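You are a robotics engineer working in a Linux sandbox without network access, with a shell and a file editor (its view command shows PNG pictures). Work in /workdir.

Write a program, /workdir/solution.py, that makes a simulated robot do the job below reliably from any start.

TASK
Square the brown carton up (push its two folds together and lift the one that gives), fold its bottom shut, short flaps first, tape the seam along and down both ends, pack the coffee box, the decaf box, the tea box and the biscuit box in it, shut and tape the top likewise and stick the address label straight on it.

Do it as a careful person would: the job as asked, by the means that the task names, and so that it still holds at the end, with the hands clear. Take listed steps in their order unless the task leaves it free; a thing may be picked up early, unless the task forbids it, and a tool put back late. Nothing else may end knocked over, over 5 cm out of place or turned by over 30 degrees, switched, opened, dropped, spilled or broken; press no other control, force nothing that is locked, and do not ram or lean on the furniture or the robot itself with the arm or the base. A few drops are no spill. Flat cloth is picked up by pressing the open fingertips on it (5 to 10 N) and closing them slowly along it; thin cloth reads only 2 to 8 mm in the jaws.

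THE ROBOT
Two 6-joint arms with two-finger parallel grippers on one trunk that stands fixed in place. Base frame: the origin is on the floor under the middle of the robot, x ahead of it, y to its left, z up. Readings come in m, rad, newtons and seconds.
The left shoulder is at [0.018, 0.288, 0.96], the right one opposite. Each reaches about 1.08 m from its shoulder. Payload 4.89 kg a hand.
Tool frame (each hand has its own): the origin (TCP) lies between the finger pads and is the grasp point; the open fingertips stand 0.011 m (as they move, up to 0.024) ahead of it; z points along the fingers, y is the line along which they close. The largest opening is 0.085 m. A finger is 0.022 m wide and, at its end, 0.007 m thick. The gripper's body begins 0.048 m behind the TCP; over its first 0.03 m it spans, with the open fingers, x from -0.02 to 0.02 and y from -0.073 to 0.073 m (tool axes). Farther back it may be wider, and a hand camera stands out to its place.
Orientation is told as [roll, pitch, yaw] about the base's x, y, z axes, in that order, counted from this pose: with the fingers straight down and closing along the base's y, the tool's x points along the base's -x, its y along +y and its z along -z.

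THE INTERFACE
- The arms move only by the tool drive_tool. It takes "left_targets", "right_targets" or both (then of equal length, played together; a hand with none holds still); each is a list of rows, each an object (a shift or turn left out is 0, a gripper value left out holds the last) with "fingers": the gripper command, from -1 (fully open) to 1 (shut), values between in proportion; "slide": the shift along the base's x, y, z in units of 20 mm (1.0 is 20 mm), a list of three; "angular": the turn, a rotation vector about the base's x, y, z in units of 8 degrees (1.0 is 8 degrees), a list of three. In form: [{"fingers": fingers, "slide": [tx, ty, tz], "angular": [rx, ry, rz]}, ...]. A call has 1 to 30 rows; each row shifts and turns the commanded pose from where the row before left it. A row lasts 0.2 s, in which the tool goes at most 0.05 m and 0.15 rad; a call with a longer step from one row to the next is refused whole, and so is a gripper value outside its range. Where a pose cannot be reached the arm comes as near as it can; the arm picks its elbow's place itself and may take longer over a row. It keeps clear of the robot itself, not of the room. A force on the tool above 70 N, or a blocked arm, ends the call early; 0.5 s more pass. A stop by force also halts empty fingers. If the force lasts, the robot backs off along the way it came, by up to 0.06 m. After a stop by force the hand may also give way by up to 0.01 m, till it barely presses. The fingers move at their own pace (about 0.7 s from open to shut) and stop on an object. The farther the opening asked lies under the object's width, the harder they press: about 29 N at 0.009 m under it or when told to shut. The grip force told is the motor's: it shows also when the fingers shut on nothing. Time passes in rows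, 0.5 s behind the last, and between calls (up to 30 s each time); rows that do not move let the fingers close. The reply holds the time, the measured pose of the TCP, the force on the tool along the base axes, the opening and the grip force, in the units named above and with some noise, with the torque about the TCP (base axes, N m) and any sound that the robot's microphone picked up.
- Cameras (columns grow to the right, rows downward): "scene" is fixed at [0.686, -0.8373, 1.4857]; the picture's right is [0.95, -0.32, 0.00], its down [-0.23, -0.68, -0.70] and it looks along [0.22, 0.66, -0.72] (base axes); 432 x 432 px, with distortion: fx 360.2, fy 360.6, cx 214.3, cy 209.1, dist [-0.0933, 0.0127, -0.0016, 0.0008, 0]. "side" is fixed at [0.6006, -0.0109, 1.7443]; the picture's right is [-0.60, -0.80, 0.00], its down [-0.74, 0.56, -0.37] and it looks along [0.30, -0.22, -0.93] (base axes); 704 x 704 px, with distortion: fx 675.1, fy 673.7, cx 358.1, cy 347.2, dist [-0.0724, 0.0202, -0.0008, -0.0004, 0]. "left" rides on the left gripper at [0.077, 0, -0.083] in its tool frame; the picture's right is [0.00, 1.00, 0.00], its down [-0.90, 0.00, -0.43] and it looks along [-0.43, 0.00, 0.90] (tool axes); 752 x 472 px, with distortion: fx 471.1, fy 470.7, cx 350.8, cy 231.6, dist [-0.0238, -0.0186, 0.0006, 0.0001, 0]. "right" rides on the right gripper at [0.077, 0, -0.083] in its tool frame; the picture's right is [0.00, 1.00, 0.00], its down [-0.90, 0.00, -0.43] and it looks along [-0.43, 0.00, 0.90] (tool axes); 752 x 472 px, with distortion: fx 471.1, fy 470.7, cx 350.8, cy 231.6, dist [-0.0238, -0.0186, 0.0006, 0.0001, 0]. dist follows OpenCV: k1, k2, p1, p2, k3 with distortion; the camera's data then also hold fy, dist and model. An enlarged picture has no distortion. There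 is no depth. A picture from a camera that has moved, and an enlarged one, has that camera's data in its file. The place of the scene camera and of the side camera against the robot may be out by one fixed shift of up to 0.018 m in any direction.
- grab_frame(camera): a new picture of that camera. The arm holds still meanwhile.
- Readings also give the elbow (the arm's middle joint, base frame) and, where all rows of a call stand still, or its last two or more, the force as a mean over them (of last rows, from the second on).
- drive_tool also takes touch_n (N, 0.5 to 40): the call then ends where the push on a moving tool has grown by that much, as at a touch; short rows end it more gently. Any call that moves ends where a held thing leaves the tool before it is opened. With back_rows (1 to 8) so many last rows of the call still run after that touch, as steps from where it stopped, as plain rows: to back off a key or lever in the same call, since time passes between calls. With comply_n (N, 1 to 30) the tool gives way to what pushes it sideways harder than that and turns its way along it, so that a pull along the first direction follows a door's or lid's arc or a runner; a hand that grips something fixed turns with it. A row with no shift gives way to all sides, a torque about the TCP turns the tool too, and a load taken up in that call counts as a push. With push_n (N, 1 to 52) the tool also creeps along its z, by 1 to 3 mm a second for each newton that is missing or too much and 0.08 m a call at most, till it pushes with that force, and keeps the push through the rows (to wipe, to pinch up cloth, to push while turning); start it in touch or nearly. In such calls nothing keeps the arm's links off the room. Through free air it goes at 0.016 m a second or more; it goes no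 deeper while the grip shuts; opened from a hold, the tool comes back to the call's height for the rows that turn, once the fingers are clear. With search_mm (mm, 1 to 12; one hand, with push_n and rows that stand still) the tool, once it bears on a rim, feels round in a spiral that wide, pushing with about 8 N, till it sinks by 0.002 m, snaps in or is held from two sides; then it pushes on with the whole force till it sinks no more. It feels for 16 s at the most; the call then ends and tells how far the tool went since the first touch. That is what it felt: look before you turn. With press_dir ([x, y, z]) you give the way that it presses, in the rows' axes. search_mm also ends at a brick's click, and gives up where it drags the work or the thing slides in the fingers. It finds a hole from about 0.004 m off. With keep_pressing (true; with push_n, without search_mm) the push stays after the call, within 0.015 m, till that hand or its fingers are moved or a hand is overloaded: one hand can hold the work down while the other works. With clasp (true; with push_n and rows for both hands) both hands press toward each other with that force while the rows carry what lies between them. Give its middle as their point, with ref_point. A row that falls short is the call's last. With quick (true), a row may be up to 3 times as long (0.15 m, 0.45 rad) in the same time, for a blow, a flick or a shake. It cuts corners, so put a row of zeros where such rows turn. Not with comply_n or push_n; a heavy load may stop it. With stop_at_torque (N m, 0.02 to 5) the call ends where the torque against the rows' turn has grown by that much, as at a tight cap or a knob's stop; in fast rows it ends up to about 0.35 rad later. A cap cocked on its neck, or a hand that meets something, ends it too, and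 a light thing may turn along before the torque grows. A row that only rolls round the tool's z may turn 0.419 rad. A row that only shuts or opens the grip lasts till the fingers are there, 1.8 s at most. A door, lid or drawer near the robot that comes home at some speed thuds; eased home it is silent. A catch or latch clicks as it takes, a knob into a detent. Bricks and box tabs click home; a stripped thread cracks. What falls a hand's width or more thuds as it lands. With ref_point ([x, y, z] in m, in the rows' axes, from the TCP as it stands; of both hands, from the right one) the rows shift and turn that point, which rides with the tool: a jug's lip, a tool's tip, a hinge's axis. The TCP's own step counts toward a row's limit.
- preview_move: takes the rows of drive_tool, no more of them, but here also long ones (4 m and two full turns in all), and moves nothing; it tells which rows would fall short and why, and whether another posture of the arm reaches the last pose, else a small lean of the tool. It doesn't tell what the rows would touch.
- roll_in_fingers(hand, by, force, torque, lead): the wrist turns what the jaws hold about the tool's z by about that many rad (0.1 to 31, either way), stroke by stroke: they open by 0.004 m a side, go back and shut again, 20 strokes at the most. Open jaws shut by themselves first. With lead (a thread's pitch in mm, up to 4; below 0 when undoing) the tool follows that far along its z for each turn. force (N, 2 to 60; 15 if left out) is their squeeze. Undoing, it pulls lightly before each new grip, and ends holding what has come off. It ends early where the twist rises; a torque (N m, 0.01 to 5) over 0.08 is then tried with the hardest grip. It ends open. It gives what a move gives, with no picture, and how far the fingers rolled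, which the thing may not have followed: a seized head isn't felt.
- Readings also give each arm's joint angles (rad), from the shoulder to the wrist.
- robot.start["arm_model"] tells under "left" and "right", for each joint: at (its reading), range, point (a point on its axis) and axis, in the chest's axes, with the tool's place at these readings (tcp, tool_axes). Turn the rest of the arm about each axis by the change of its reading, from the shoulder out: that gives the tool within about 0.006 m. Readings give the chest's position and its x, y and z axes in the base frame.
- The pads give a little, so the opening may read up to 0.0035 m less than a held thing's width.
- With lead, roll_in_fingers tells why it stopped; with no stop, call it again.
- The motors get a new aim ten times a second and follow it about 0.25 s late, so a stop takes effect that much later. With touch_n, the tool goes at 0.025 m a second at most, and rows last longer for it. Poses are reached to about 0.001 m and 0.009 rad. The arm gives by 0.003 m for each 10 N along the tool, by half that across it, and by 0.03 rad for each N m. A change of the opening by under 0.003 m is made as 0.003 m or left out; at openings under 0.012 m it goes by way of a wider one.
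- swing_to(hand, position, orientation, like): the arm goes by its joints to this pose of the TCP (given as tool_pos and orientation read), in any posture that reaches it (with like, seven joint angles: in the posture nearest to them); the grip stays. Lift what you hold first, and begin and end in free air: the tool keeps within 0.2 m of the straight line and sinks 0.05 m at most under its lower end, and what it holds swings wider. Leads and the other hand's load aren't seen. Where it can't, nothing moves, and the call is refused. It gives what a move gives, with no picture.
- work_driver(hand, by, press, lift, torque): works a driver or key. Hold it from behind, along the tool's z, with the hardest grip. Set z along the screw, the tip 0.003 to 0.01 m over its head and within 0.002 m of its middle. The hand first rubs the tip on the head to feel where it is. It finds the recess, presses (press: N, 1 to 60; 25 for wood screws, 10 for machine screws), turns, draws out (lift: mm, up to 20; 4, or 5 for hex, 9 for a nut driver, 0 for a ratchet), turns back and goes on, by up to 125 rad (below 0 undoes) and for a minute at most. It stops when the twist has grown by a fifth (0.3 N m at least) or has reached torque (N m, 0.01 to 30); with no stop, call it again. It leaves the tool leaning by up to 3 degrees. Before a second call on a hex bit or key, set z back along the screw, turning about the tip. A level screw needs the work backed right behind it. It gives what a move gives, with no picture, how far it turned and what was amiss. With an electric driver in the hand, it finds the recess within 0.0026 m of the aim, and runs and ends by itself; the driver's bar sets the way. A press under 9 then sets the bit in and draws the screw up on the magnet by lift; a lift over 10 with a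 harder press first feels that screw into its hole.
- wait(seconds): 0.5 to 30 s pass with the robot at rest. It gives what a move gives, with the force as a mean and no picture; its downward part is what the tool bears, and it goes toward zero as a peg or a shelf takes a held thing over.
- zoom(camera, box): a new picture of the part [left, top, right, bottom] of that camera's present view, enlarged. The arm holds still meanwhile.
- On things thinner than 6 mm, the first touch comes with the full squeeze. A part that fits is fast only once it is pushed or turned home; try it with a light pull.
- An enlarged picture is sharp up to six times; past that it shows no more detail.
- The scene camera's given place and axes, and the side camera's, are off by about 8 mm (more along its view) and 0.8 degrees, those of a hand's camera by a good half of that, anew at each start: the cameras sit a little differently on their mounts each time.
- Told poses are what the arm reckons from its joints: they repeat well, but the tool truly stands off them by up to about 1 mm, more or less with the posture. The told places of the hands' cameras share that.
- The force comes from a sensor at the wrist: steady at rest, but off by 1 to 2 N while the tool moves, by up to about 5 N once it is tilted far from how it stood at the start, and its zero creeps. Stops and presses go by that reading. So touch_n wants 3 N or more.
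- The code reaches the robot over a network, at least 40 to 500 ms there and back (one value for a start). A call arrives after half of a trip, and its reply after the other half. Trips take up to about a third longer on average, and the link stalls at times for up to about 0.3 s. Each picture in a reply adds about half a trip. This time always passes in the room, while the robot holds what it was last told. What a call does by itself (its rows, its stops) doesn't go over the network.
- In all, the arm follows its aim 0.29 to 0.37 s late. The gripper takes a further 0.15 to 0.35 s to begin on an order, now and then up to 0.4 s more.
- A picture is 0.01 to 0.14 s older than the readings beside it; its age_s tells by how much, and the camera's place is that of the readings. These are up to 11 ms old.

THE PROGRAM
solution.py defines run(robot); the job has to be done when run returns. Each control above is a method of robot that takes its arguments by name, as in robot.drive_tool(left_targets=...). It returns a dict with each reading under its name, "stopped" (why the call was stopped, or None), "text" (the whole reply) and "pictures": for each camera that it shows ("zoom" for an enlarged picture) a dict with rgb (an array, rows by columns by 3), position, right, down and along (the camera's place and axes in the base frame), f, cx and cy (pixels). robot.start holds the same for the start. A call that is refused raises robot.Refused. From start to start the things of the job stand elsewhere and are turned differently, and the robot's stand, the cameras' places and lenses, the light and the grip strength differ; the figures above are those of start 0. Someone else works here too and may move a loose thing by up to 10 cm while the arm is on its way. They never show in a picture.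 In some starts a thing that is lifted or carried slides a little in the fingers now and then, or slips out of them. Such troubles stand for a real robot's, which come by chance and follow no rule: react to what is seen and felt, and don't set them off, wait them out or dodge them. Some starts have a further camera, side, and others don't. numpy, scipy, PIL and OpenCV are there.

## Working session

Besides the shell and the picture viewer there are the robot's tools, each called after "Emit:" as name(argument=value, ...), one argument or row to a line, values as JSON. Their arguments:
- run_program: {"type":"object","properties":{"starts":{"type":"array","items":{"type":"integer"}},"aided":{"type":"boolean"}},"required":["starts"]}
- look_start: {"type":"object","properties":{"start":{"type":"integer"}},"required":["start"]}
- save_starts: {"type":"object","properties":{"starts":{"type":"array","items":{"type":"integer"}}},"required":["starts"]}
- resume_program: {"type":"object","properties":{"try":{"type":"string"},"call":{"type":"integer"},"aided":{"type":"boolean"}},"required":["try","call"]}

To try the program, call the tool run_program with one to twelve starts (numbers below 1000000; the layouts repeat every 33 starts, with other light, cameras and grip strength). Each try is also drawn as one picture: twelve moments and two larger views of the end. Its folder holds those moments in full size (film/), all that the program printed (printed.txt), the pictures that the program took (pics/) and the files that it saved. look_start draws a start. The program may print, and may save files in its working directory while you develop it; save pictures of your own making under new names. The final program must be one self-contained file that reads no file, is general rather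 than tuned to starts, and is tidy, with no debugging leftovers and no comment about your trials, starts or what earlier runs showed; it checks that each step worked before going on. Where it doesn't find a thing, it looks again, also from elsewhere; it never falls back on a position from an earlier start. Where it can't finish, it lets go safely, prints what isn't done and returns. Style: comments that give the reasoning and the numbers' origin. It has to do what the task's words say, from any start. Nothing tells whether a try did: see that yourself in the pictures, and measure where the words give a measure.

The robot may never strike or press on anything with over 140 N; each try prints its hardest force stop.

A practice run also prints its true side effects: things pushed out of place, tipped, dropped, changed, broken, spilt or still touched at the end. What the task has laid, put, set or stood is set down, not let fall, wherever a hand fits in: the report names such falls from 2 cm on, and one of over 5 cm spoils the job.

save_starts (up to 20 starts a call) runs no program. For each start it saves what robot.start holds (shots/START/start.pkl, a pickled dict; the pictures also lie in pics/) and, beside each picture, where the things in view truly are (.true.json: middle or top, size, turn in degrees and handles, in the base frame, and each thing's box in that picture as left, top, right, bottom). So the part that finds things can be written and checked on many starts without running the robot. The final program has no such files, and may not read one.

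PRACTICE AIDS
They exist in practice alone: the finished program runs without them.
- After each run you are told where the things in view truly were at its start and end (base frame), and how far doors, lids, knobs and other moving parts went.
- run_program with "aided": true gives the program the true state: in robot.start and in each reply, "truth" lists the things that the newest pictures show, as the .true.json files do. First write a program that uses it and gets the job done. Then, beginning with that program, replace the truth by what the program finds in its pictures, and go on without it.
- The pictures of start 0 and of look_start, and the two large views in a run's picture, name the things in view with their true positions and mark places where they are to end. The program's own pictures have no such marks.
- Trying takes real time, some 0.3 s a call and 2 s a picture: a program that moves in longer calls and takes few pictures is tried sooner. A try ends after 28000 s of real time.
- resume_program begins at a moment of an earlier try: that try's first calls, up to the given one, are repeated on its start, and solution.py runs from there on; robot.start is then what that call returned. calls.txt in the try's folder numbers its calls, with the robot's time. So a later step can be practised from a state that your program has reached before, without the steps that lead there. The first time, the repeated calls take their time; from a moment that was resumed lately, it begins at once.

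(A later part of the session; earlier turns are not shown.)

View /workdir/m_side.png

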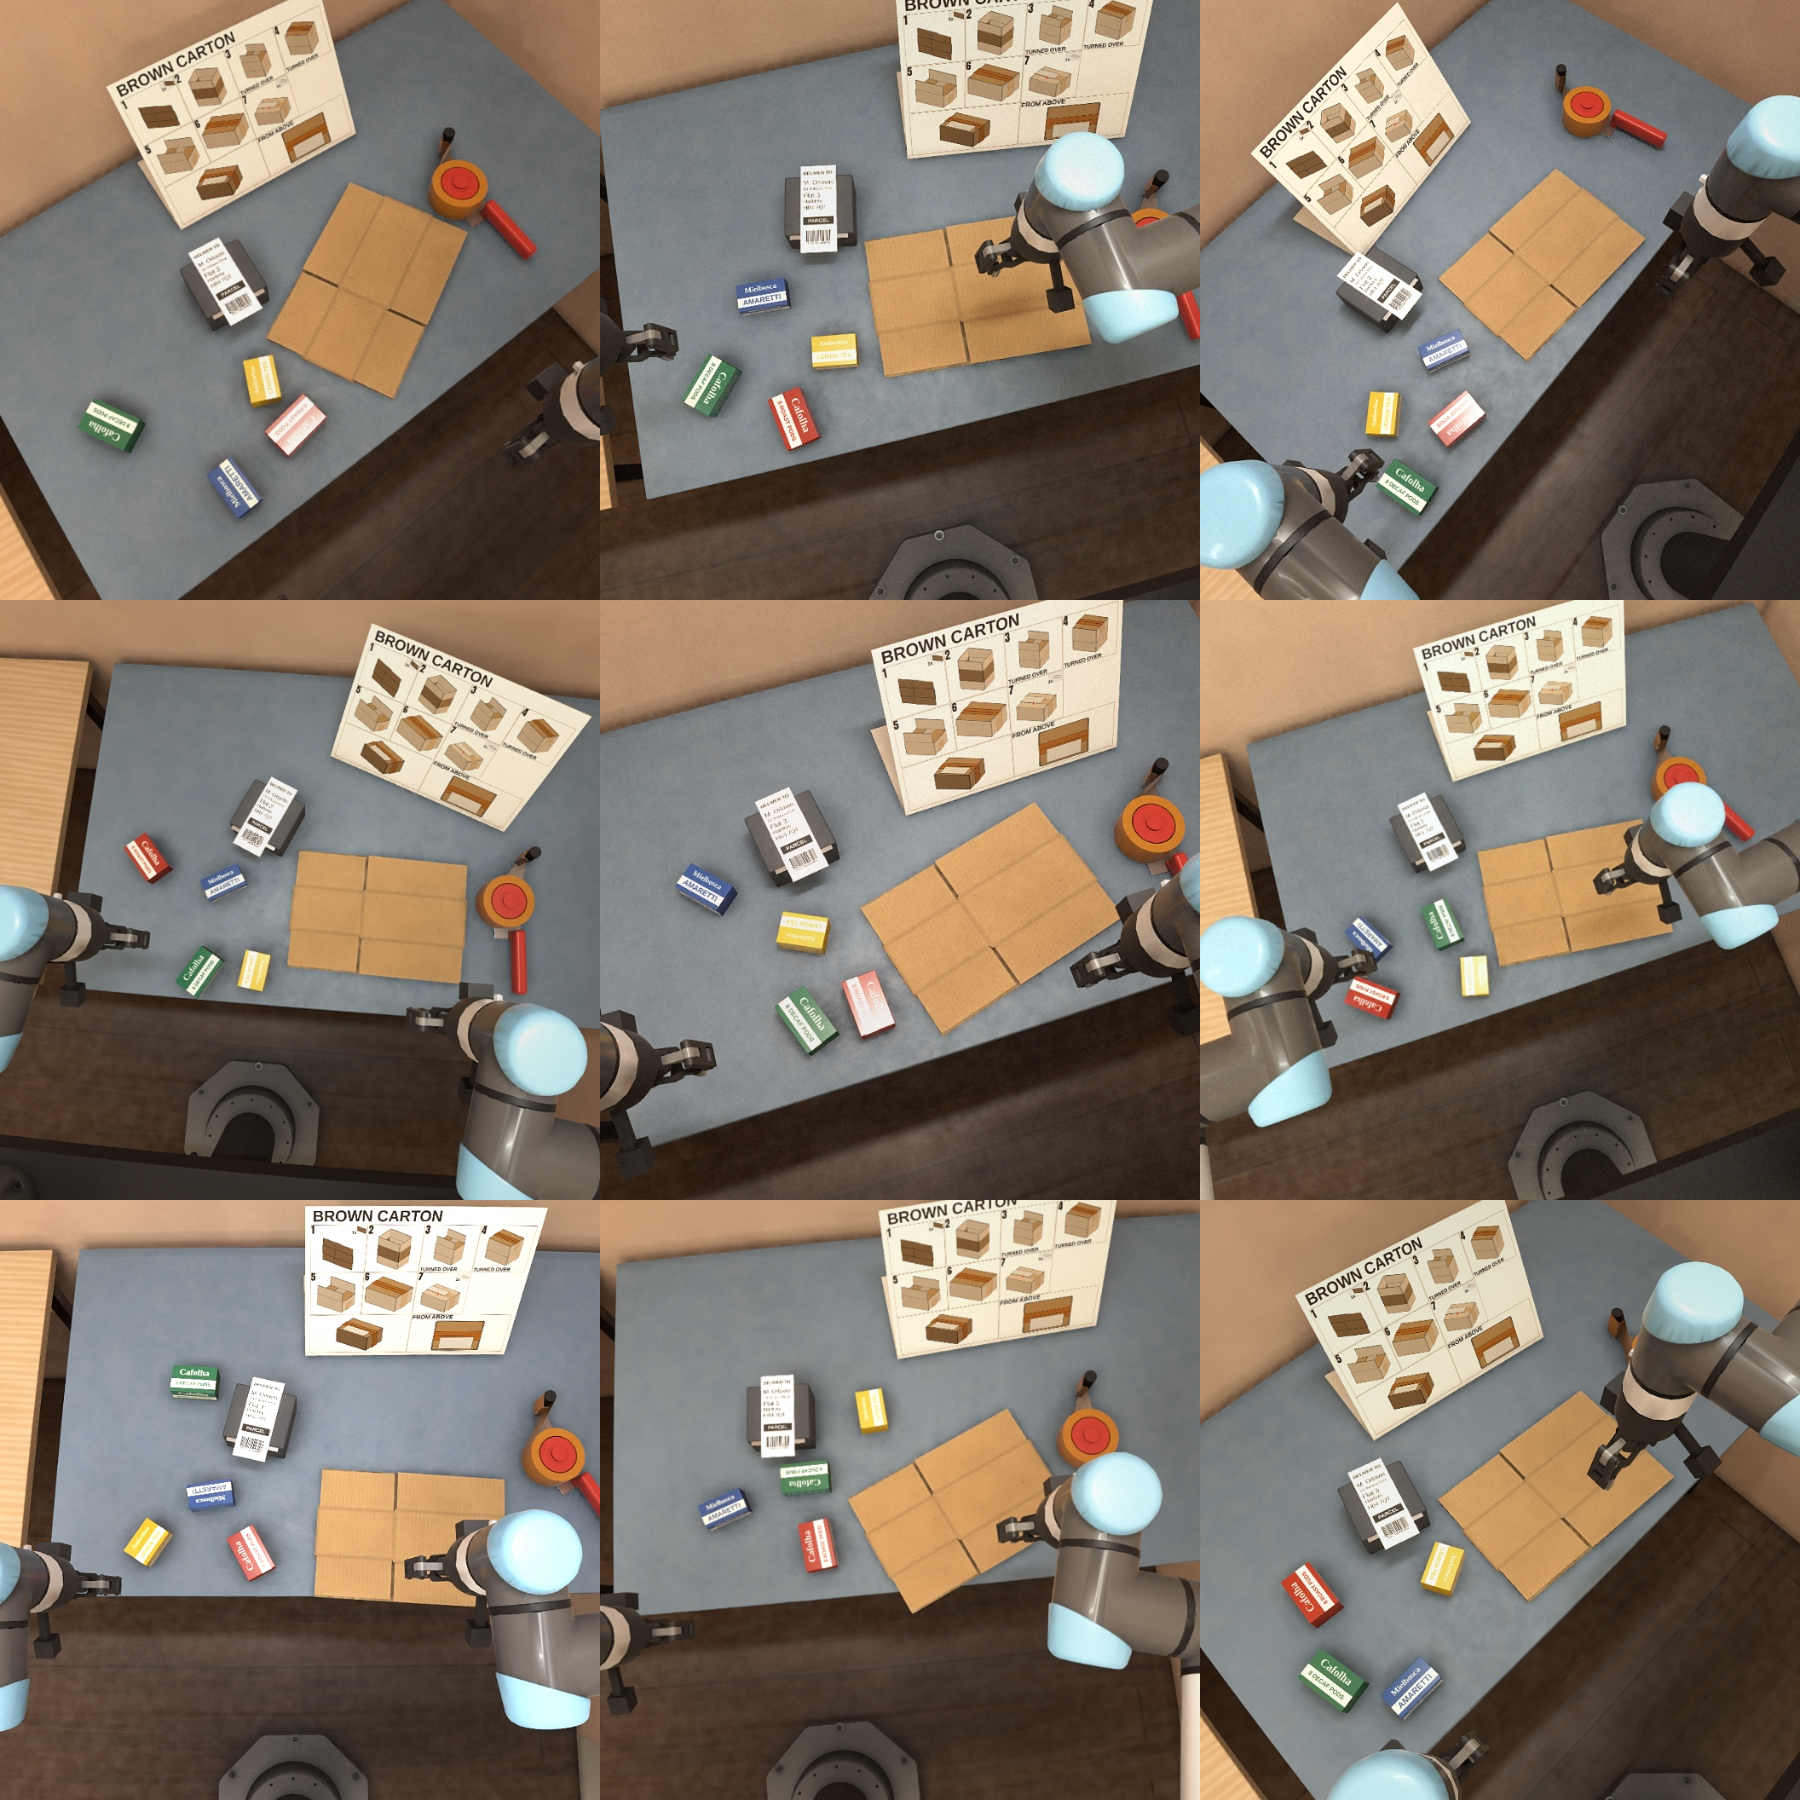

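View /workdir/m_scene.png

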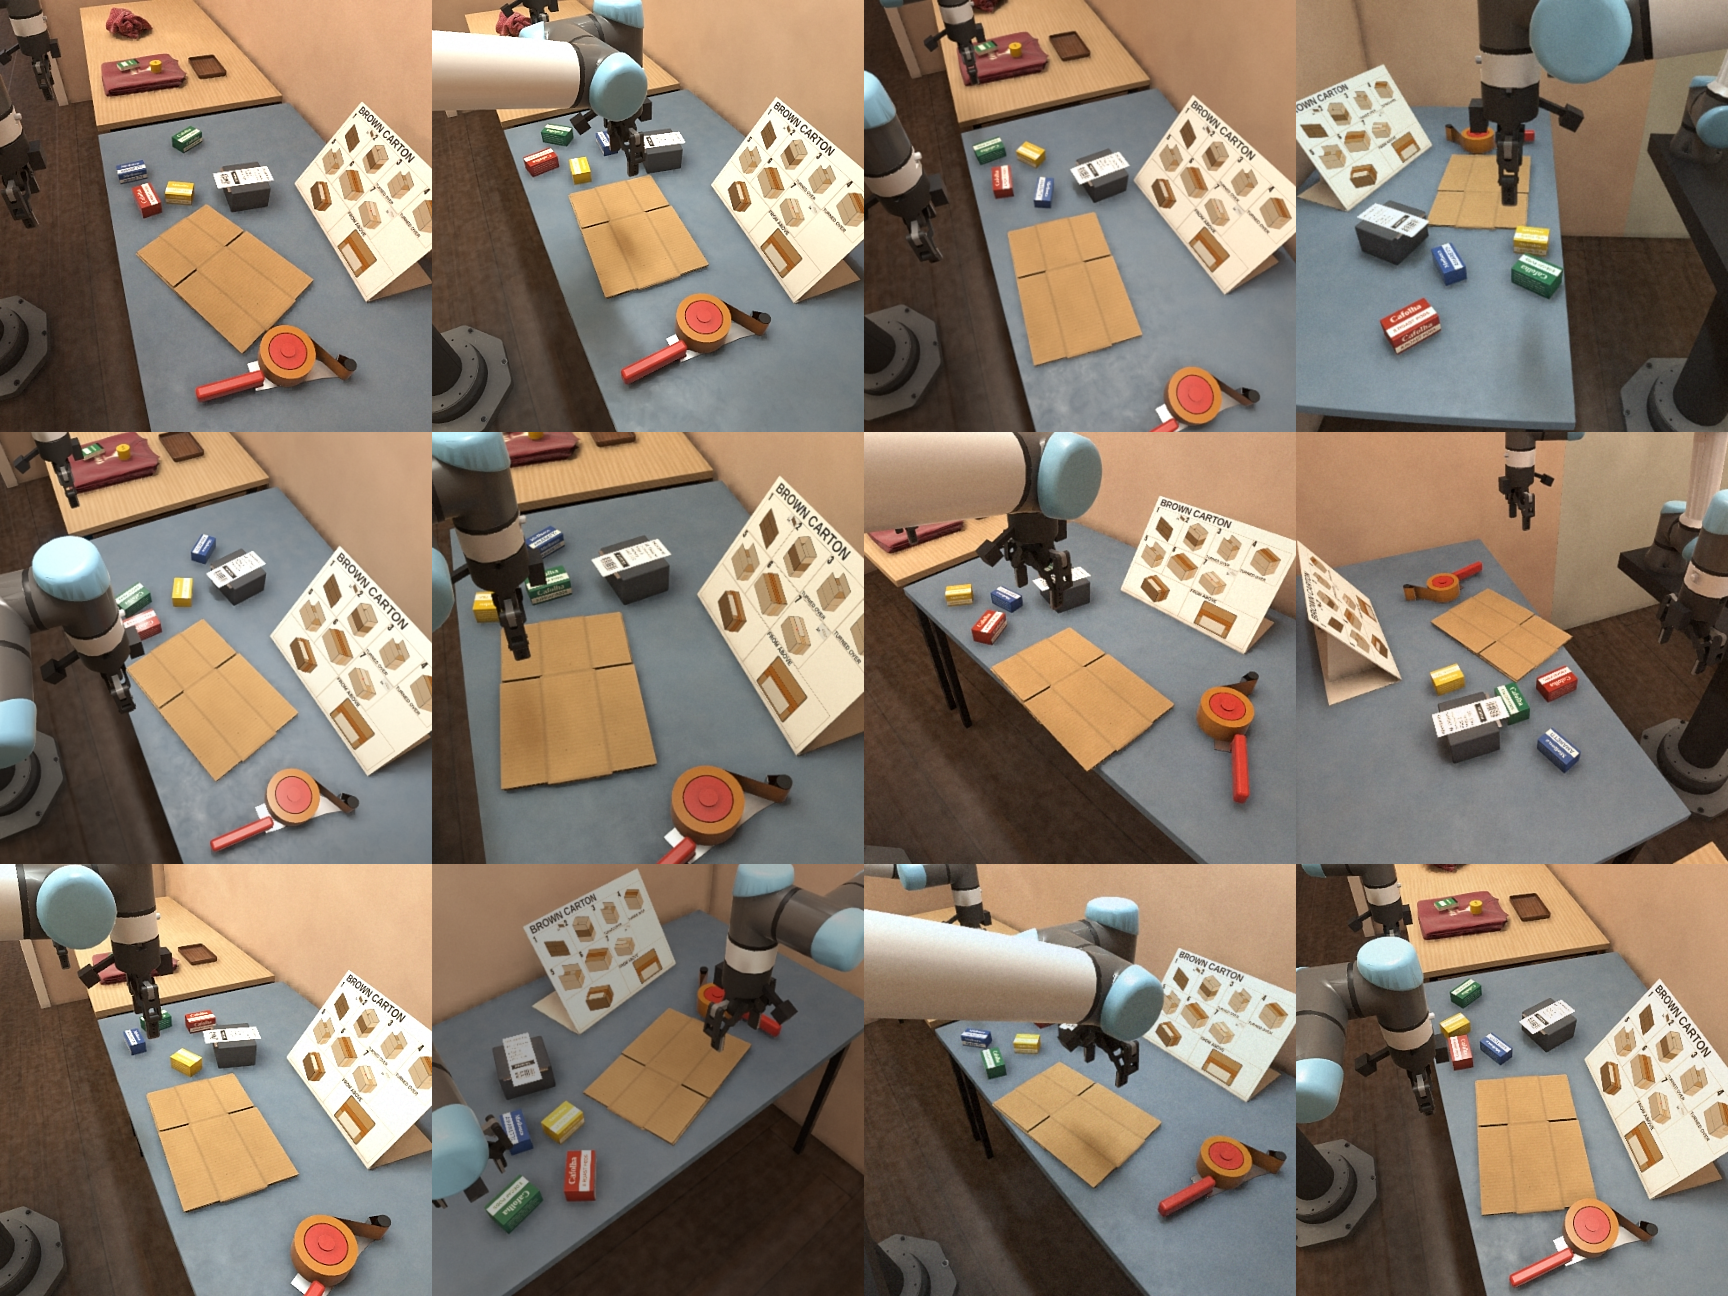

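Emit:
save_starts(
  starts=[20,21,22,23,24,25,26,27,28,29,30,31,32,33,34,35,66,67,100,1000],
)

```text
shots/20: start.pkl, pics/000_scene.true.json, pics/000_right.true.json, pics/000_left.true.json, pics/000_side.true.json
shots/21: start.pkl, pics/000_scene.true.json, pics/000_right.true.json, pics/000_left.true.json, pics/000_side.true.json
shots/22: start.pkl, pics/000_scene.true.json, pics/000_right.true.json, pics/000_left.true.json, pics/000_side.true.json
shots/23: start.pkl, pics/000_scene.true.json, pics/000_right.true.json, pics/000_left.true.json, pics/000_side.true.json
shots/24: start.pkl, pics/000_scene.true.json, pics/000_right.true.json, pics/000_left.true.json, pics/000_side.true.json
shots/25: start.pkl, pics/000_scene.true.json, pics/000_right.true.json, pics/000_left.true.json, pics/000_side.true.json
shots/26: start.pkl, pics/000_scene.true.json, pics/000_right.true.json, pics/000_left.true.json, pics/000_side.true.json
shots/27: start.pkl, pics/000_scene.true.json, pics/000_right.true.json, pics/000_left.true.json, pics/000_side.true.json
shots/28: start.pkl, pics/000_scene.true.json, pics/000_right.true.json, pics/000_left.true.json, pics/000_side.true.json
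shots/29: start.pkl, pics/000_scene.true.json, pics/000_right.true.json, pics/000_left.true.json, pics/000_side.true.json
shots/30: start.pkl, pics/000_scene.true.json, pics/000_right.true.json, pics/000_left.true.json, pics/000_side.true.json
shots/31: start.pkl, pics/000_scene.true.json, pics/000_right.true.json, pics/000_left.true.json, pics/000_side.true.json
shots/32: start.pkl, pics/000_scene.true.json, pics/000_right.true.json, pics/000_left.true.json, pics/000_side.true.json
shots/33: start.pkl, pics/000_scene.true.json, pics/000_right.true.json, pics/000_left.true.json, pics/000_side.true.json
shots/34: start.pkl, pics/000_scene.true.json, pics/000_right.true.json, pics/000_left.true.json, pics/000_side.true.json
shots/35: start.pkl, pics/000_scene.true.json, pics/000_right.true.json, pics/000_left.true.json, pics/000_side.true.json
shots/66: start.pkl, pics/000_scene.true.json, pics/000_right.true.json, pics/000_left.true.json, pics/000_side.true.json
shots/67: start.pkl, pics/000_scene.true.json, pics/000_right.true.json, pics/000_left.true.json, pics/000_side.true.json
shots/100: start.pkl, pics/000_scene.true.json, pics/000_right.true.json, pics/000_left.true.json, pics/000_side.true.json
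shots/1000: start.pkl, pics/000_scene.true.json, pics/000_right.true.json, pics/000_left.true.json, pics/000_side.true.json
```

```bash
cd /workdir; mkdir -p dev; cat > dev/common.py <<'E'
import pickle, json, numpy as np, cv2, glob, os
from PIL import Image
def load(i): return pickle.load(open(f'/workdir/shots/{i}/start.pkl','rb'))
def truth(i):
    out={}
    for f in glob.glob(f'/workdir/shots/{i}/pics/*.true.json'):
        for th in json.load(open(f))['things']:
            out[th['name']]=th
    return out
def K(p): return np.array([[p['f'],0,p['cx']],[0,p.get('fy',p['f']),p['cy']],[0,0,1.]])
def Rm(p): return np.array([p['right'],p['down'],p['along']],float)
def proj(p,P):
    P=np.asarray(P,float); sh=P.shape[:-1]
    c=(P.reshape(-1,3)-np.asarray(p['position']))@Rm(p).T
    x=c[:,0]/c[:,2]; y=c[:,1]/c[:,2]
    if 'dist' in p:
        k1,k2,p1,p2,k3=p['dist']; r2=x*x+y*y
        g=1+k1*r2+k2*r2**2+k3*r2**3
        x,y=x*g+2*p1*x*y+p2*(r2+2*x*x), y*g+p1*(r2+2*y*y)+2*p2*x*y
    return np.stack([p['f']*x+p['cx'],p.get('fy',p['f'])*y+p['cy']],-1).reshape(sh+(2,))
def ray(p,uv):
    uv=np.asarray(uv,float).reshape(-1,1,2)
    n=cv2.undistortPoints(uv,K(p),np.asarray(p.get('dist',np.zeros(5)),float)).reshape(-1,2)
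    d=np.c_[n,np.ones(len(n))]@Rm(p)
    return d/np.linalg.norm(d,axis=1,keepdims=True)
def onz(p,uv,z):
    d=ray(p,uv); o=np.asarray(p['position'])
    return o+d*((z-o[2])/d[:,2:3])
def topview(p,z,x0,x1,y0,y1,res):
    xs=np.arange(x1,x0,-res); ys=np.arange(y1,y0,-res)
    X,Y=np.meshgrid(xs,ys,indexing='ij')
    uv=proj(p,np.stack([X,Y,np.full_like(X,z)],-1)).astype(np.float32)
    return cv2.remap(p['rgb'],uv[...,0],uv[...,1],cv2.INTER_LINEAR)
def loadpic(path):
    p=json.load(open(path.replace('.png','.json')))
    p['rgb']=np.array(Image.open(path).convert('RGB'))
    return p
E
cd dev; python3 - <<'E'
from common import *
ims=[]
for i in list(range(36))+[66,67,100,1000]:
    t=truth(i); s=load(i)
    c=t['brown carton']
    g=t.get('red tape gun',{}); l=t['address label']
    print(i,c['centre'],c['size'],c['yaw'],'| gun',g.get('centre'),g.get('yaw'),'| lab',l['centre'],l['yaw'],'|',[k for k in t if k not in truth(0)], t['brown carton left wall']['now'])
    if i<33:
        im=topview(s['pictures']['side'],0.74,0.4,1.4,-1.0,0.6,0.004)
        cv2.putText(im,str(i),(5,20),0,0.7,(255,255,0),2)
        ims.append(im)
ims+= [ims[0]*0]*2
m=np.vstack([np.hstack(ims[r*5:r*5+5]) for r in range(7)])
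Image.fromarray(m).save('../m_top.png')
E
```

```text
0 [0.836, -0.292, 0.742] [0.22, 0.101, 0.004] -63.0 | gun None None | lab [1.008, -0.134, 0.815] -95.0 | [] 2.0
1 [0.706, -0.086, 0.742] [0.22, 0.101, 0.004] -94.0 | gun None None | lab [0.893, 0.075, 0.815] -101.0 | ['brown carton back wall', 'brown carton right wall', 'brown carton right bottom flap', 'brown carton back top flap', 'brown carton right top flap'] 2.0
2 [0.759, -0.152, 0.742] [0.22, 0.101, 0.004] -94.0 | gun None None | lab [0.943, 0.042, 0.815] -84.0 | ['brown carton back wall'] 2.0
3 [0.688, -0.21, 0.742] [0.22, 0.101, 0.004] -91.0 | gun [0.696, -0.558, 0.769] 3.0 | lab [0.865, -0.033, 0.815] -114.0 | ['brown carton back wall', 'brown carton back top flap', 'red tape gun', 'label feeder', 'brown carton front top flap'] 2.0
4 [0.76, -0.219, 0.742] [0.22, 0.101, 0.004] -75.0 | gun [0.797, -0.607, 0.769] -2.0 | lab [0.987, -0.008, 0.815] -80.0 | ['brown carton back wall', 'brown carton back top flap', 'brown carton front top flap', 'brown carton left top flap', 'red tape gun'] 2.0
5 [0.728, -0.055, 0.742] [0.22, 0.101, 0.004] -97.0 | gun None None | lab [0.916, 0.122, 0.815] -81.0 | ['brown carton back wall', 'brown carton right bottom flap', 'brown carton right wall', 'brown carton back top flap', 'brown carton right top flap'] 2.0
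6 [0.747, -0.163, 0.742] [0.22, 0.101, 0.004] -94.0 | gun None None | lab [0.961, 0.057, 0.815] -103.0 | ['brown carton back wall', 'brown carton right bottom flap', 'brown carton right wall', 'brown carton back top flap', 'brown carton front top flap'] 2.0
7 [0.696, -0.295, 0.742] [0.22, 0.101, 0.004] -66.0 | gun [0.804, -0.642, 0.769] 20.0 | lab [0.925, -0.034, 0.815] -92.0 | ['brown carton back wall', 'brown carton back top flap', 'brown carton front top flap', 'red tape gun', 'brown carton left top flap'] 2.0
8 [0.756, -0.195, 0.742] [0.22, 0.101, 0.004] -94.0 | gun None None | lab [0.921, -0.01, 0.815] -105.0 | ['brown carton right bottom flap', 'brown carton back wall', 'brown carton right wall', 'brown carton left top flap', 'brown carton front top flap'] 2.0
9 [0.777, -0.192, 0.742] [0.22, 0.101, 0.004] -75.0 | gun None None | lab [0.991, 0.025, 0.815] -108.0 | ['brown carton back wall', 'brown carton left top flap', 'brown carton front top flap', 'brown carton back top flap'] 2.0
10 [0.668, -0.135, 0.742] [0.22, 0.101, 0.004] -81.0 | gun None None | lab [0.91, 0.062, 0.815] -69.0 | ['brown carton back wall', 'brown carton right wall', 'brown carton right bottom flap', 'brown carton back top flap', 'brown carton front top flap'] 2.0
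11 [0.781, -0.275, 0.742] [0.22, 0.101, 0.004] -101.0 | gun None None | lab [0.922, -0.027, 0.815] -69.0 | ['brown carton right bottom flap', 'brown carton back wall', 'brown carton right wall', 'brown carton back top flap', 'brown carton front top flap'] 2.0
12 [0.725, -0.104, 0.742] [0.22, 0.101, 0.004] -15.0 | gun None None | lab [0.937, 0.258, 0.815] -105.0 | ['brown carton left top flap', 'brown carton front top flap', 'label feeder', 'brown carton back wall'] 2.0
13 [0.803, -0.213, 0.742] [0.22, 0.101, 0.004] -64.0 | gun None None | lab [1.019, 0.053, 0.815] -107.0 | ['brown carton back wall', 'brown carton left top flap', 'brown carton front top flap', 'brown carton back top flap'] 2.0
14 [0.789, -0.194, 0.742] [0.22, 0.101, 0.004] -112.0 | gun None None | lab [0.989, -0.008, 0.815] -93.0 | ['brown carton right bottom flap', 'brown carton back wall', 'brown carton right wall', 'brown carton back top flap', 'brown carton right top flap'] 2.0
15 [0.77, -0.205, 0.742] [0.22, 0.101, 0.004] -90.0 | gun None None | lab [0.933, 0.02, 0.815] -90.0 | ['brown carton back wall', 'brown carton right bottom flap', 'brown carton right wall', 'brown carton back top flap', 'brown carton front top flap'] 2.0
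16 [0.746, -0.196, 0.742] [0.22, 0.101, 0.004] -99.0 | gun None None | lab [0.895, 0.098, 0.815] -117.0 | ['label feeder', 'brown carton back wall'] 2.0
17 [0.78, -0.151, 0.742] [0.22, 0.101, 0.004] -103.0 | gun None None | lab [0.919, 0.127, 0.815] -77.0 | ['brown carton back wall', 'brown carton back top flap', 'brown carton front top flap', 'brown carton left top flap'] 2.0
18 [0.806, -0.14, 0.742] [0.22, 0.101, 0.004] -63.0 | gun [0.756, -0.525, 0.769] -16.0 | lab [0.918, 0.109, 0.815] -92.0 | ['brown carton back wall', 'red tape gun', 'brown carton back top flap', 'brown carton front top flap', 'brown carton left top flap'] 2.0
19 [0.853, -0.135, 0.742] [0.22, 0.101, 0.004] -96.0 | gun [0.861, -0.539, 0.769] 10.0 | lab [0.986, 0.119, 0.815] -87.0 | ['brown carton back wall', 'brown carton back top flap', 'red tape gun', 'brown carton front top flap', 'brown carton left top flap'] 2.0
20 [0.792, -0.11, 0.742] [0.22, 0.101, 0.004] -90.0 | gun None None | lab [0.933, 0.12, 0.815] -90.0 | ['brown carton right bottom flap', 'brown carton back wall', 'brown carton right wall', 'brown carton back top flap', 'brown carton right top flap'] 2.0
21 [0.855, -0.189, 0.742] [0.22, 0.101, 0.004] -129.0 | gun None None | lab [1.0, 0.039, 0.815] -109.0 | ['brown carton right bottom flap', 'brown carton back wall', 'brown carton back top flap', 'brown carton front top flap', 'brown carton left top flap'] 2.0
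22 [0.778, -0.114, 0.742] [0.22, 0.101, 0.004] -75.0 | gun None None | lab [0.955, 0.156, 0.815] -105.0 | ['brown carton right bottom flap', 'brown carton back wall', 'brown carton left top flap', 'brown carton front top flap', 'brown carton back top flap'] 2.0
23 [0.77, -0.205, 0.742] [0.22, 0.101, 0.004] -90.0 | gun [0.789, -0.606, 0.769] 10.0 | lab [0.933, 0.02, 0.815] -90.0 | ['brown carton back wall', 'brown carton back top flap', 'red tape gun', 'brown carton front top flap', 'brown carton left top flap'] 2.0
24 [0.67, -0.155, 0.742] [0.22, 0.101, 0.004] -90.0 | gun None None | lab [0.833, 0.07, 0.815] -90.0 | ['brown carton back wall', 'brown carton back top flap', 'brown carton front top flap', 'brown carton left top flap', 'label feeder'] 2.0
25 [0.746, -0.197, 0.742] [0.22, 0.101, 0.004] -85.0 | gun None None | lab [0.926, 0.067, 0.815] -89.0 | ['brown carton back wall', 'label feeder', 'brown carton left top flap', 'brown carton front top flap', 'brown carton back top flap'] 2.0
26 [0.607, -0.28, 0.742] [0.22, 0.101, 0.004] -84.0 | gun None None | lab [0.877, -0.06, 0.815] -111.0 | ['brown carton back wall', 'brown carton back top flap', 'brown carton front top flap', 'brown carton left top flap', 'label feeder'] 2.0
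27 [0.728, -0.142, 0.742] [0.22, 0.101, 0.004] -78.0 | gun [0.751, -0.484, 0.769] 17.0 | lab [0.928, 0.121, 0.815] -88.0 | ['brown carton back wall', 'red tape gun', 'brown carton back top flap', 'brown carton front top flap', 'brown carton left top flap'] 2.0
28 [0.75, -0.149, 0.742] [0.22, 0.101, 0.004] -90.0 | gun None None | lab [0.966, 0.036, 0.815] -73.0 | ['brown carton right bottom flap', 'brown carton back wall', 'brown carton right wall', 'brown carton left top flap', 'brown carton front top flap'] 2.0
29 [0.841, -0.305, 0.742] [0.22, 0.101, 0.004] -94.0 | gun None None | lab [1.04, 0.055, 0.815] -69.0 | ['brown carton back wall'] 2.0
30 [0.747, -0.149, 0.742] [0.22, 0.101, 0.004] -93.0 | gun None None | lab [0.89, 0.166, 0.815] -76.0 | ['brown carton right bottom flap', 'brown carton back wall', 'label feeder', 'brown carton right wall', 'brown carton left top flap'] 2.0
31 [0.695, -0.137, 0.742] [0.22, 0.101, 0.004] -59.0 | gun [0.836, -0.476, 0.769] 6.0 | lab [0.872, 0.167, 0.815] -101.0 | ['brown carton back wall', 'red tape gun', 'brown carton back top flap', 'brown carton left top flap', 'label feeder'] 2.0
32 [0.724, -0.235, 0.742] [0.22, 0.101, 0.004] -79.0 | gun None None | lab [1.036, -0.046, 0.815] -111.0 | ['brown carton back wall', 'brown carton right wall', 'brown carton left top flap', 'brown carton front top flap', 'brown carton back top flap'] 2.0
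33 [0.836, -0.292, 0.742] [0.22, 0.101, 0.004] -63.0 | gun None None | lab [1.008, -0.134, 0.815] -95.0 | ['brown carton back wall', 'brown carton left top flap', 'brown carton front top flap', 'brown carton back top flap'] 2.0
34 [0.706, -0.086, 0.742] [0.22, 0.101, 0.004] -94.0 | gun [0.675, -0.492, 0.769] 2.0 | lab [0.893, 0.075, 0.815] -101.0 | ['brown carton back wall', 'brown carton right wall', 'brown carton back top flap', 'brown carton right top flap', 'red tape gun'] 2.0
35 [0.759, -0.152, 0.742] [0.22, 0.101, 0.004] -94.0 | gun None None | lab [0.943, 0.042, 0.815] -84.0 | ['brown carton right bottom flap', 'brown carton back wall', 'brown carton right wall', 'brown carton back top flap', 'brown carton right top flap'] 2.0
66 [0.836, -0.292, 0.742] [0.22, 0.101, 0.004] -63.0 | gun None None | lab [1.008, -0.134, 0.815] -95.0 | ['brown carton right bottom flap'] 2.0
67 [0.706, -0.086, 0.742] [0.22, 0.101, 0.004] -94.0 | gun [0.675, -0.492, 0.769] 2.0 | lab [0.893, 0.075, 0.815] -101.0 | ['brown carton back wall', 'brown carton back top flap', 'red tape gun'] 2.0
100 [0.706, -0.086, 0.742] [0.22, 0.101, 0.004] -94.0 | gun None None | lab [0.893, 0.075, 0.815] -101.0 | ['brown carton back wall', 'brown carton right wall', 'brown carton right bottom flap', 'brown carton back top flap', 'brown carton front top flap'] 2.0
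1000 [0.668, -0.135, 0.742] [0.22, 0.101, 0.004] -81.0 | gun None None | lab [0.91, 0.062, 0.815] -69.0 | ['brown carton right bottom flap', 'label feeder', 'brown carton back wall', 'brown carton right wall', 'brown carton back top flap'] 2.0
```

View /workdir/m_top.png

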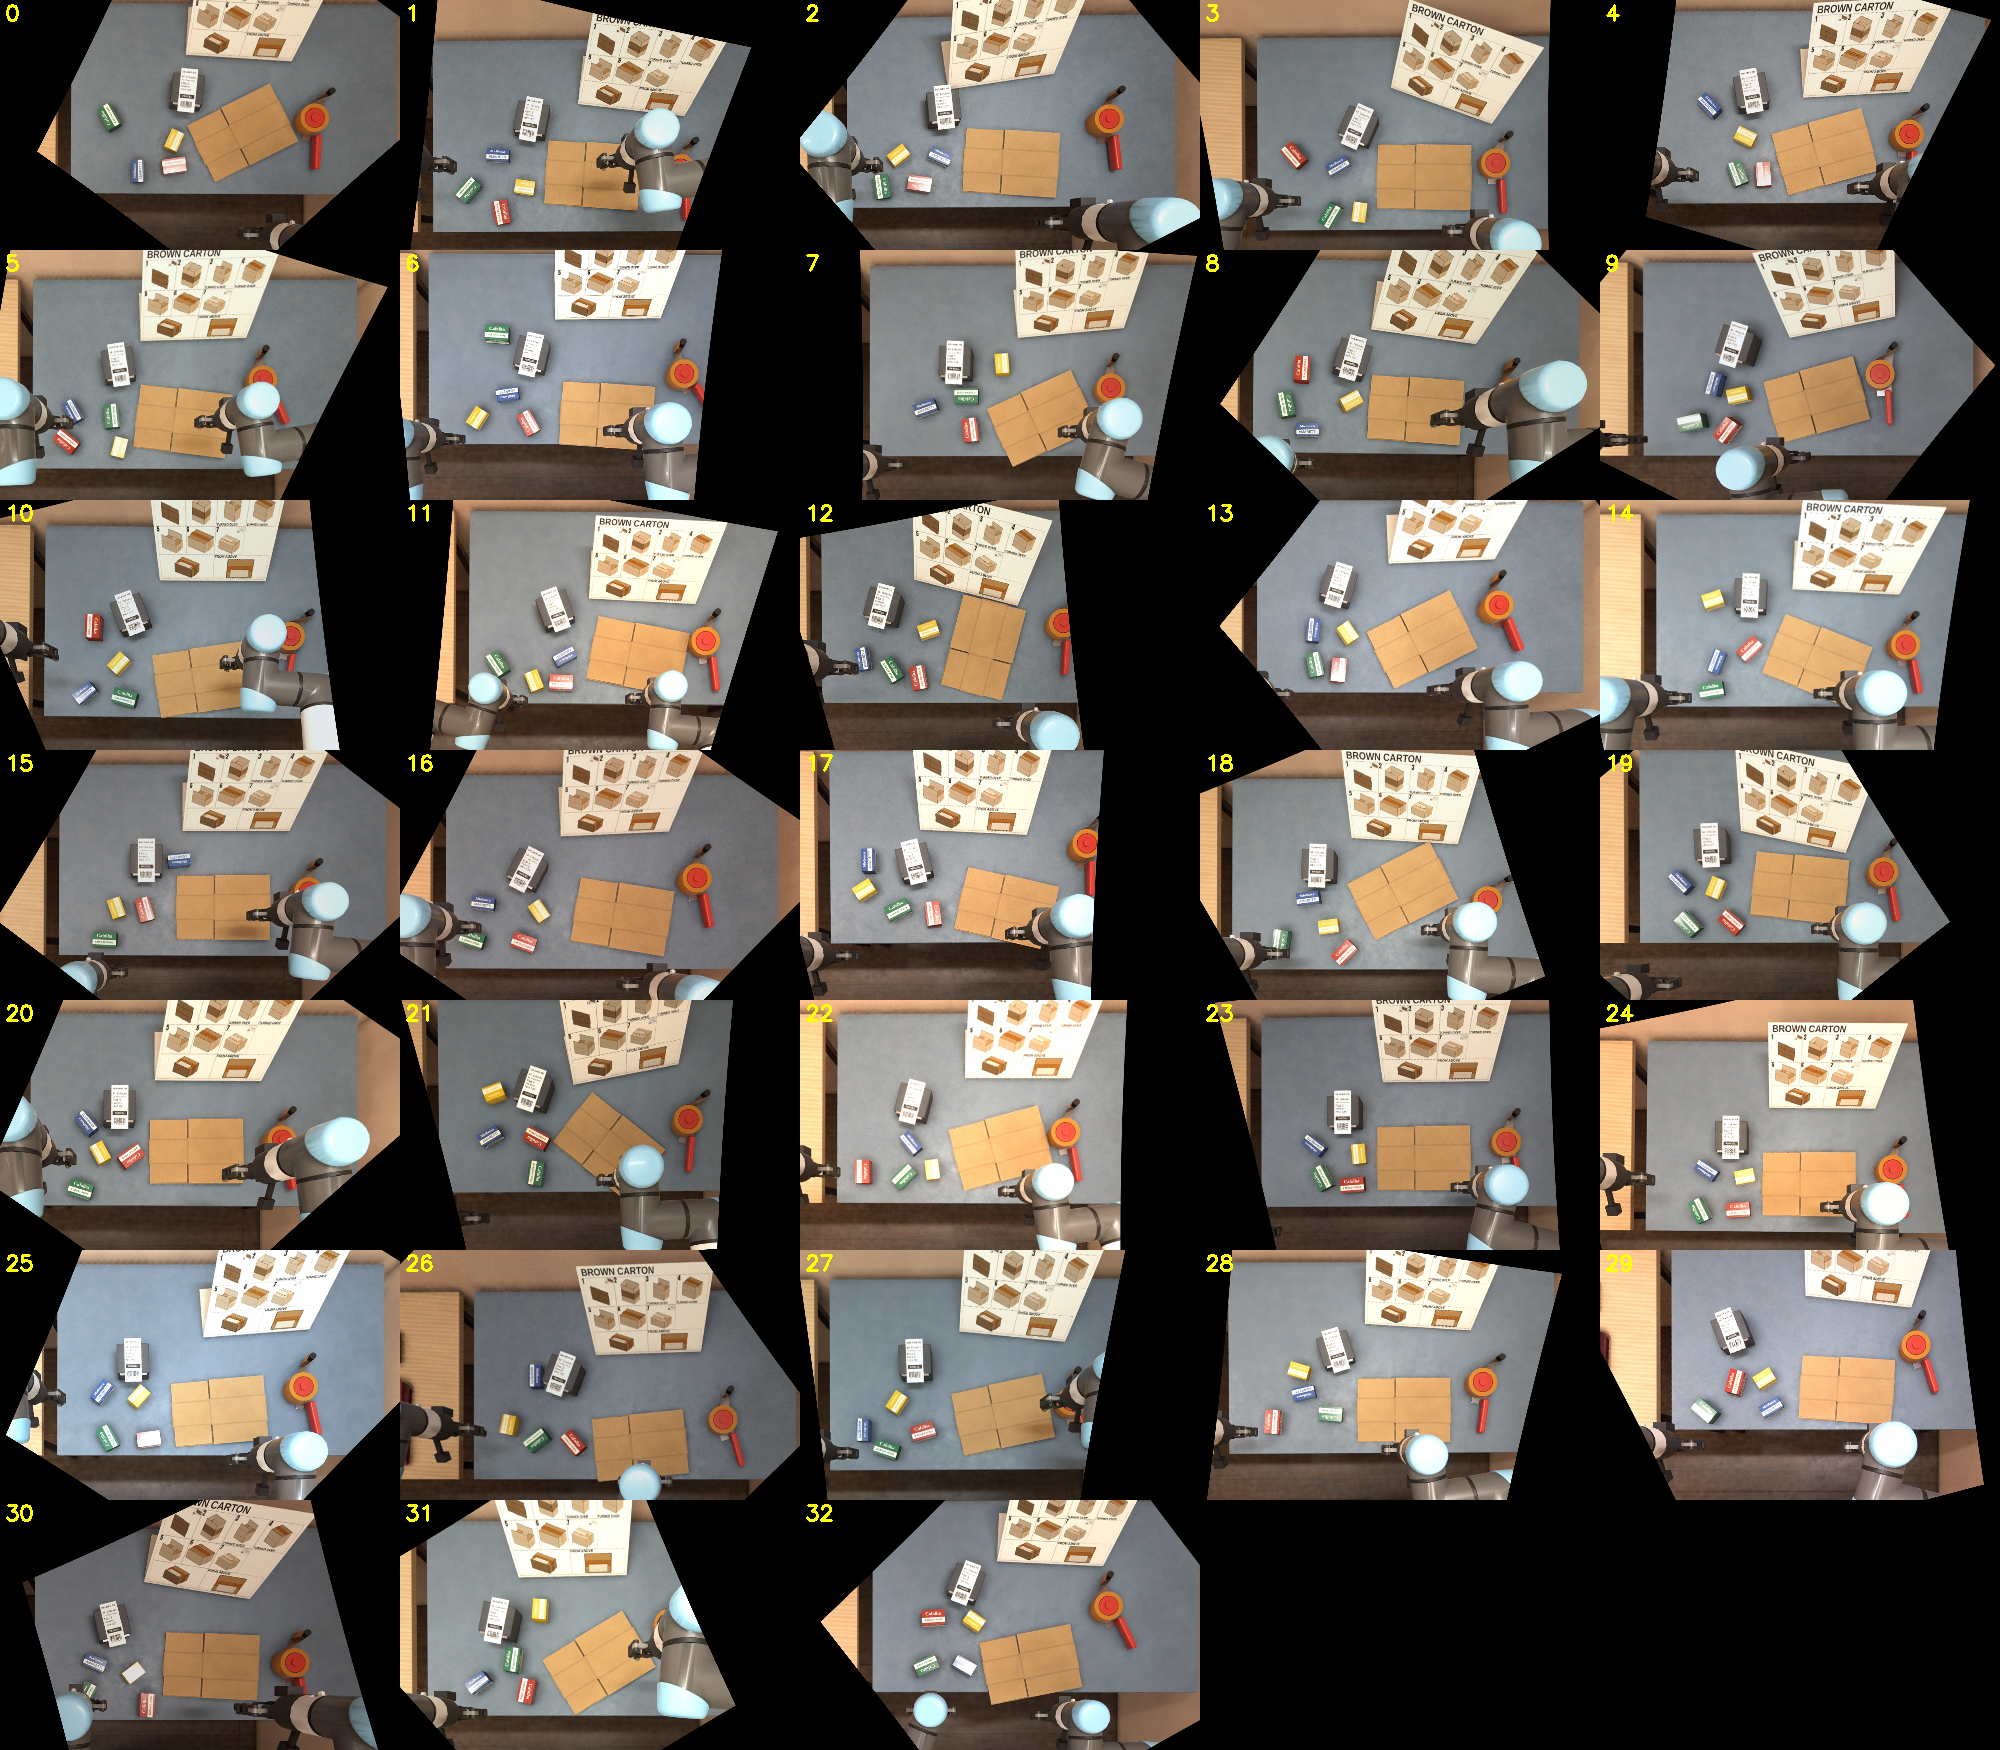

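```bash
cd /workdir/dev; python3 - <<'E'
from common import *
for i in (15,23):
    t=truth(i)
    for k,v in t.items():
        v=dict(v); v.pop('box',None); v.pop('name'); print(k,v)
    print()
E
cat > /workdir/solution.py <<'E'
import numpy as np
from scipy.spatial.transform import Rotation as Rot
def proj(p,P):
    c=np.array([p['right'],p['down'],p['along']])@(np.asarray(P)-p['position'])
    return p['f']*c[0]/c[2]+p['cx'], p['f']*c[1]/c[2]+p['cy']
def run(robot):
    s=robot.start
    for t in s.get('truth',[]): print(t)
    r=robot.drive_tool(right_targets=[{"slide":[-0.6,-1.5,0.5]}]*10,left_targets=[{"slide":[-0.4,1,0.5]}]*10)
    print(r['text']); print(r.keys())
    p=s['pictures']['side']
    for P,h in (([1.2,-0.25,0.85],170),([0.79,-0.6,0.77],110),([0.93,0.02,0.8],70),([0.77,-0.25,0.745],160)):
        u,v=proj(p,P)
        r=robot.zoom(camera='side',box=[int(max(0,u-h)),int(max(0,v-h)),int(min(703,u+h)),int(min(703,v+h))])
        print(r['text'])
    r=robot.grab_frame(camera='scene')
    print(r['text'])
E
```

```text
brown carton {'centre': [0.77, -0.205, 0.742], 'size': [0.22, 0.101, 0.004], 'yaw': -90.0, 'tilt': 0, 'foot_top_z': [0.74, 0.743]}
coffee box {'centre': [0.757, 0.027, 0.761], 'size': [0.09, 0.056, 0.042], 'yaw': 16.0, 'tilt': 0, 'foot_top_z': [0.74, 0.782]}
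brown carton inside {'top': [0.725, -0.205, 0.818], 'size': [0.208, 0.138], 'yaw': -90.0}
decaf box {'centre': [0.642, 0.18, 0.761], 'size': [0.09, 0.056, 0.042], 'yaw': -93.0, 'tilt': 0, 'foot_top_z': [0.74, 0.782]}
tea box {'centre': [0.763, 0.136, 0.76], 'size': [0.075, 0.052, 0.04], 'yaw': 19.0, 'tilt': 0, 'foot_top_z': [0.74, 0.78]}
biscuit box {'centre': [0.95, -0.104, 0.759], 'size': [0.085, 0.048, 0.038], 'yaw': 96.0, 'tilt': 0, 'foot_top_z': [0.74, 0.778]}
address label {'centre': [0.933, 0.02, 0.815], 'size': [0.062, 0.16, 0.0], 'yaw': -90.0, 'tilt': 0, 'foot_top_z': [0.814, 0.816]}
brown carton back bottom flap {'centre': [0.681, -0.355, 0.751], 'handles': [[0.651, -0.391, 0.751]], 'moves': 'turns', 'axis': [0.0, -1.0, 0.0], 'pivot': [0.719, -0.355, 0.751], 'now': 0.0, 'shut_open': [90.0, 0.0]}
brown carton back wall {'centre': [0.77, -0.355, 0.751], 'moves': 'turns', 'axis': [-1.0, 0.0, 0.0], 'pivot': [0.77, -0.465, 0.749], 'now': 178.0, 'shut_open': [90.0, 0.0]}
brown carton right bottom flap {'centre': [0.685, -0.39, 0.744], 'handles': [[0.655, -0.366, 0.744]], 'moves': 'turns', 'axis': [0.0, 1.0, -0.03], 'pivot': [0.723, -0.39, 0.744], 'now': -0.0, 'shut_open': [90.0, 0.0]}
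brown carton right wall {'centre': [0.77, -0.39, 0.744], 'moves': 'turns', 'axis': [-1.0, 0.0, 0.0], 'pivot': [0.77, -0.315, 0.743], 'now': 2.0, 'shut_open': [90.0, 0.0]}
brown carton back top flap {'centre': [0.859, -0.355, 0.751], 'handles': [[0.889, -0.355, 0.751]], 'moves': 'turns', 'axis': [0.0, 1.0, 0.0], 'pivot': [0.821, -0.355, 0.751], 'now': 0.0, 'shut_open': [90.0, 0.0]}
brown carton front bottom flap {'centre': [0.681, -0.205, 0.742], 'handles': [[0.651, -0.169, 0.742]], 'moves': 'turns', 'axis': [0.0, 1.0, 0.0], 'pivot': [0.719, -0.205, 0.742], 'now': 0.0, 'shut_open': [90.0, 0.0]}
brown carton left bottom flap {'centre': [0.685, -0.17, 0.748], 'handles': [[0.655, -0.194, 0.749]], 'moves': 'turns', 'axis': [0.0, -1.0, 0.03], 'pivot': [0.723, -0.17, 0.748], 'now': 0.0, 'shut_open': [90.0, 0.0]}
brown carton left wall {'centre': [0.77, -0.17, 0.748], 'moves': 'turns', 'axis': [-1.0, 0.0, 0.0], 'pivot': [0.77, -0.245, 0.749], 'now': 2.0, 'shut_open': [90.0, 0.0]}
brown carton front top flap {'centre': [0.859, -0.205, 0.742], 'handles': [[0.889, -0.205, 0.742]], 'moves': 'turns', 'axis': [0.0, -1.0, 0.0], 'pivot': [0.821, -0.205, 0.742], 'now': 0.0, 'shut_open': [90.0, 0.0]}

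brown carton {'centre': [0.77, -0.205, 0.742], 'size': [0.22, 0.101, 0.004], 'yaw': -90.0, 'tilt': 0, 'foot_top_z': [0.74, 0.743]}
coffee box {'centre': [0.665, -0.005, 0.761], 'size': [0.09, 0.056, 0.042], 'yaw': -86.0, 'tilt': 0, 'foot_top_z': [0.74, 0.782]}
brown carton inside {'top': [0.725, -0.205, 0.818], 'size': [0.208, 0.138], 'yaw': -90.0}
decaf box {'centre': [0.692, 0.114, 0.761], 'size': [0.09, 0.056, 0.042], 'yaw': 28.0, 'tilt': 0, 'foot_top_z': [0.74, 0.782]}
tea box {'centre': [0.784, -0.03, 0.76], 'size': [0.075, 0.052, 0.04], 'yaw': -175.0, 'tilt': 0, 'foot_top_z': [0.74, 0.78]}
biscuit box {'centre': [0.82, 0.146, 0.759], 'size': [0.085, 0.048, 0.038], 'yaw': 52.0, 'tilt': 0, 'foot_top_z': [0.74, 0.778]}
address label {'centre': [0.933, 0.02, 0.815], 'size': [0.062, 0.16, 0.0], 'yaw': -90.0, 'tilt': 0, 'foot_top_z': [0.814, 0.816]}
brown carton back bottom flap {'centre': [0.681, -0.355, 0.751], 'handles': [[0.651, -0.391, 0.751]], 'moves': 'turns', 'axis': [0.0, -1.0, 0.0], 'pivot': [0.719, -0.355, 0.751], 'now': 0.0, 'shut_open': [90.0, 0.0]}
brown carton back wall {'centre': [0.77, -0.355, 0.751], 'moves': 'turns', 'axis': [-1.0, 0.0, 0.0], 'pivot': [0.77, -0.465, 0.749], 'now': 178.0, 'shut_open': [90.0, 0.0]}
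brown carton back top flap {'centre': [0.859, -0.355, 0.751], 'handles': [[0.889, -0.355, 0.751]], 'moves': 'turns', 'axis': [0.0, 1.0, 0.0], 'pivot': [0.821, -0.355, 0.751], 'now': 0.0, 'shut_open': [90.0, 0.0]}
red tape gun {'centre': [0.789, -0.606, 0.769], 'size': [0.307, 0.125, 0.058], 'yaw': 10.0, 'tilt': 0, 'foot_top_z': [0.74, 0.798], 'handles': [[0.7, -0.639, 0.769]]}
brown carton front bottom flap {'centre': [0.681, -0.205, 0.742], 'handles': [[0.651, -0.169, 0.742]], 'moves': 'turns', 'axis': [0.0, 1.0, 0.0], 'pivot': [0.719, -0.205, 0.742], 'now': 0.0, 'shut_open': [90.0, 0.0]}
brown carton left bottom flap {'centre': [0.685, -0.17, 0.748], 'handles': [[0.655, -0.194, 0.749]], 'moves': 'turns', 'axis': [0.0, -1.0, 0.03], 'pivot': [0.723, -0.17, 0.748], 'now': 0.0, 'shut_open': [90.0, 0.0]}
brown carton left wall {'centre': [0.77, -0.17, 0.748], 'moves': 'turns', 'axis': [-1.0, 0.0, 0.0], 'pivot': [0.77, -0.245, 0.749], 'now': 2.0, 'shut_open': [90.0, 0.0]}
brown carton front top flap {'centre': [0.859, -0.205, 0.742], 'handles': [[0.889, -0.205, 0.742]], 'moves': 'turns', 'axis': [0.0, -1.0, 0.0], 'pivot': [0.821, -0.205, 0.742], 'now': 0.0, 'shut_open': [90.0, 0.0]}
brown carton left top flap {'centre': [0.855, -0.17, 0.748], 'handles': [[0.885, -0.17, 0.748]], 'moves': 'turns', 'axis': [0.0, 1.0, -0.03], 'pivot': [0.817, -0.17, 0.748], 'now': 0.0, 'shut_open': [90.0, 0.0]}
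```

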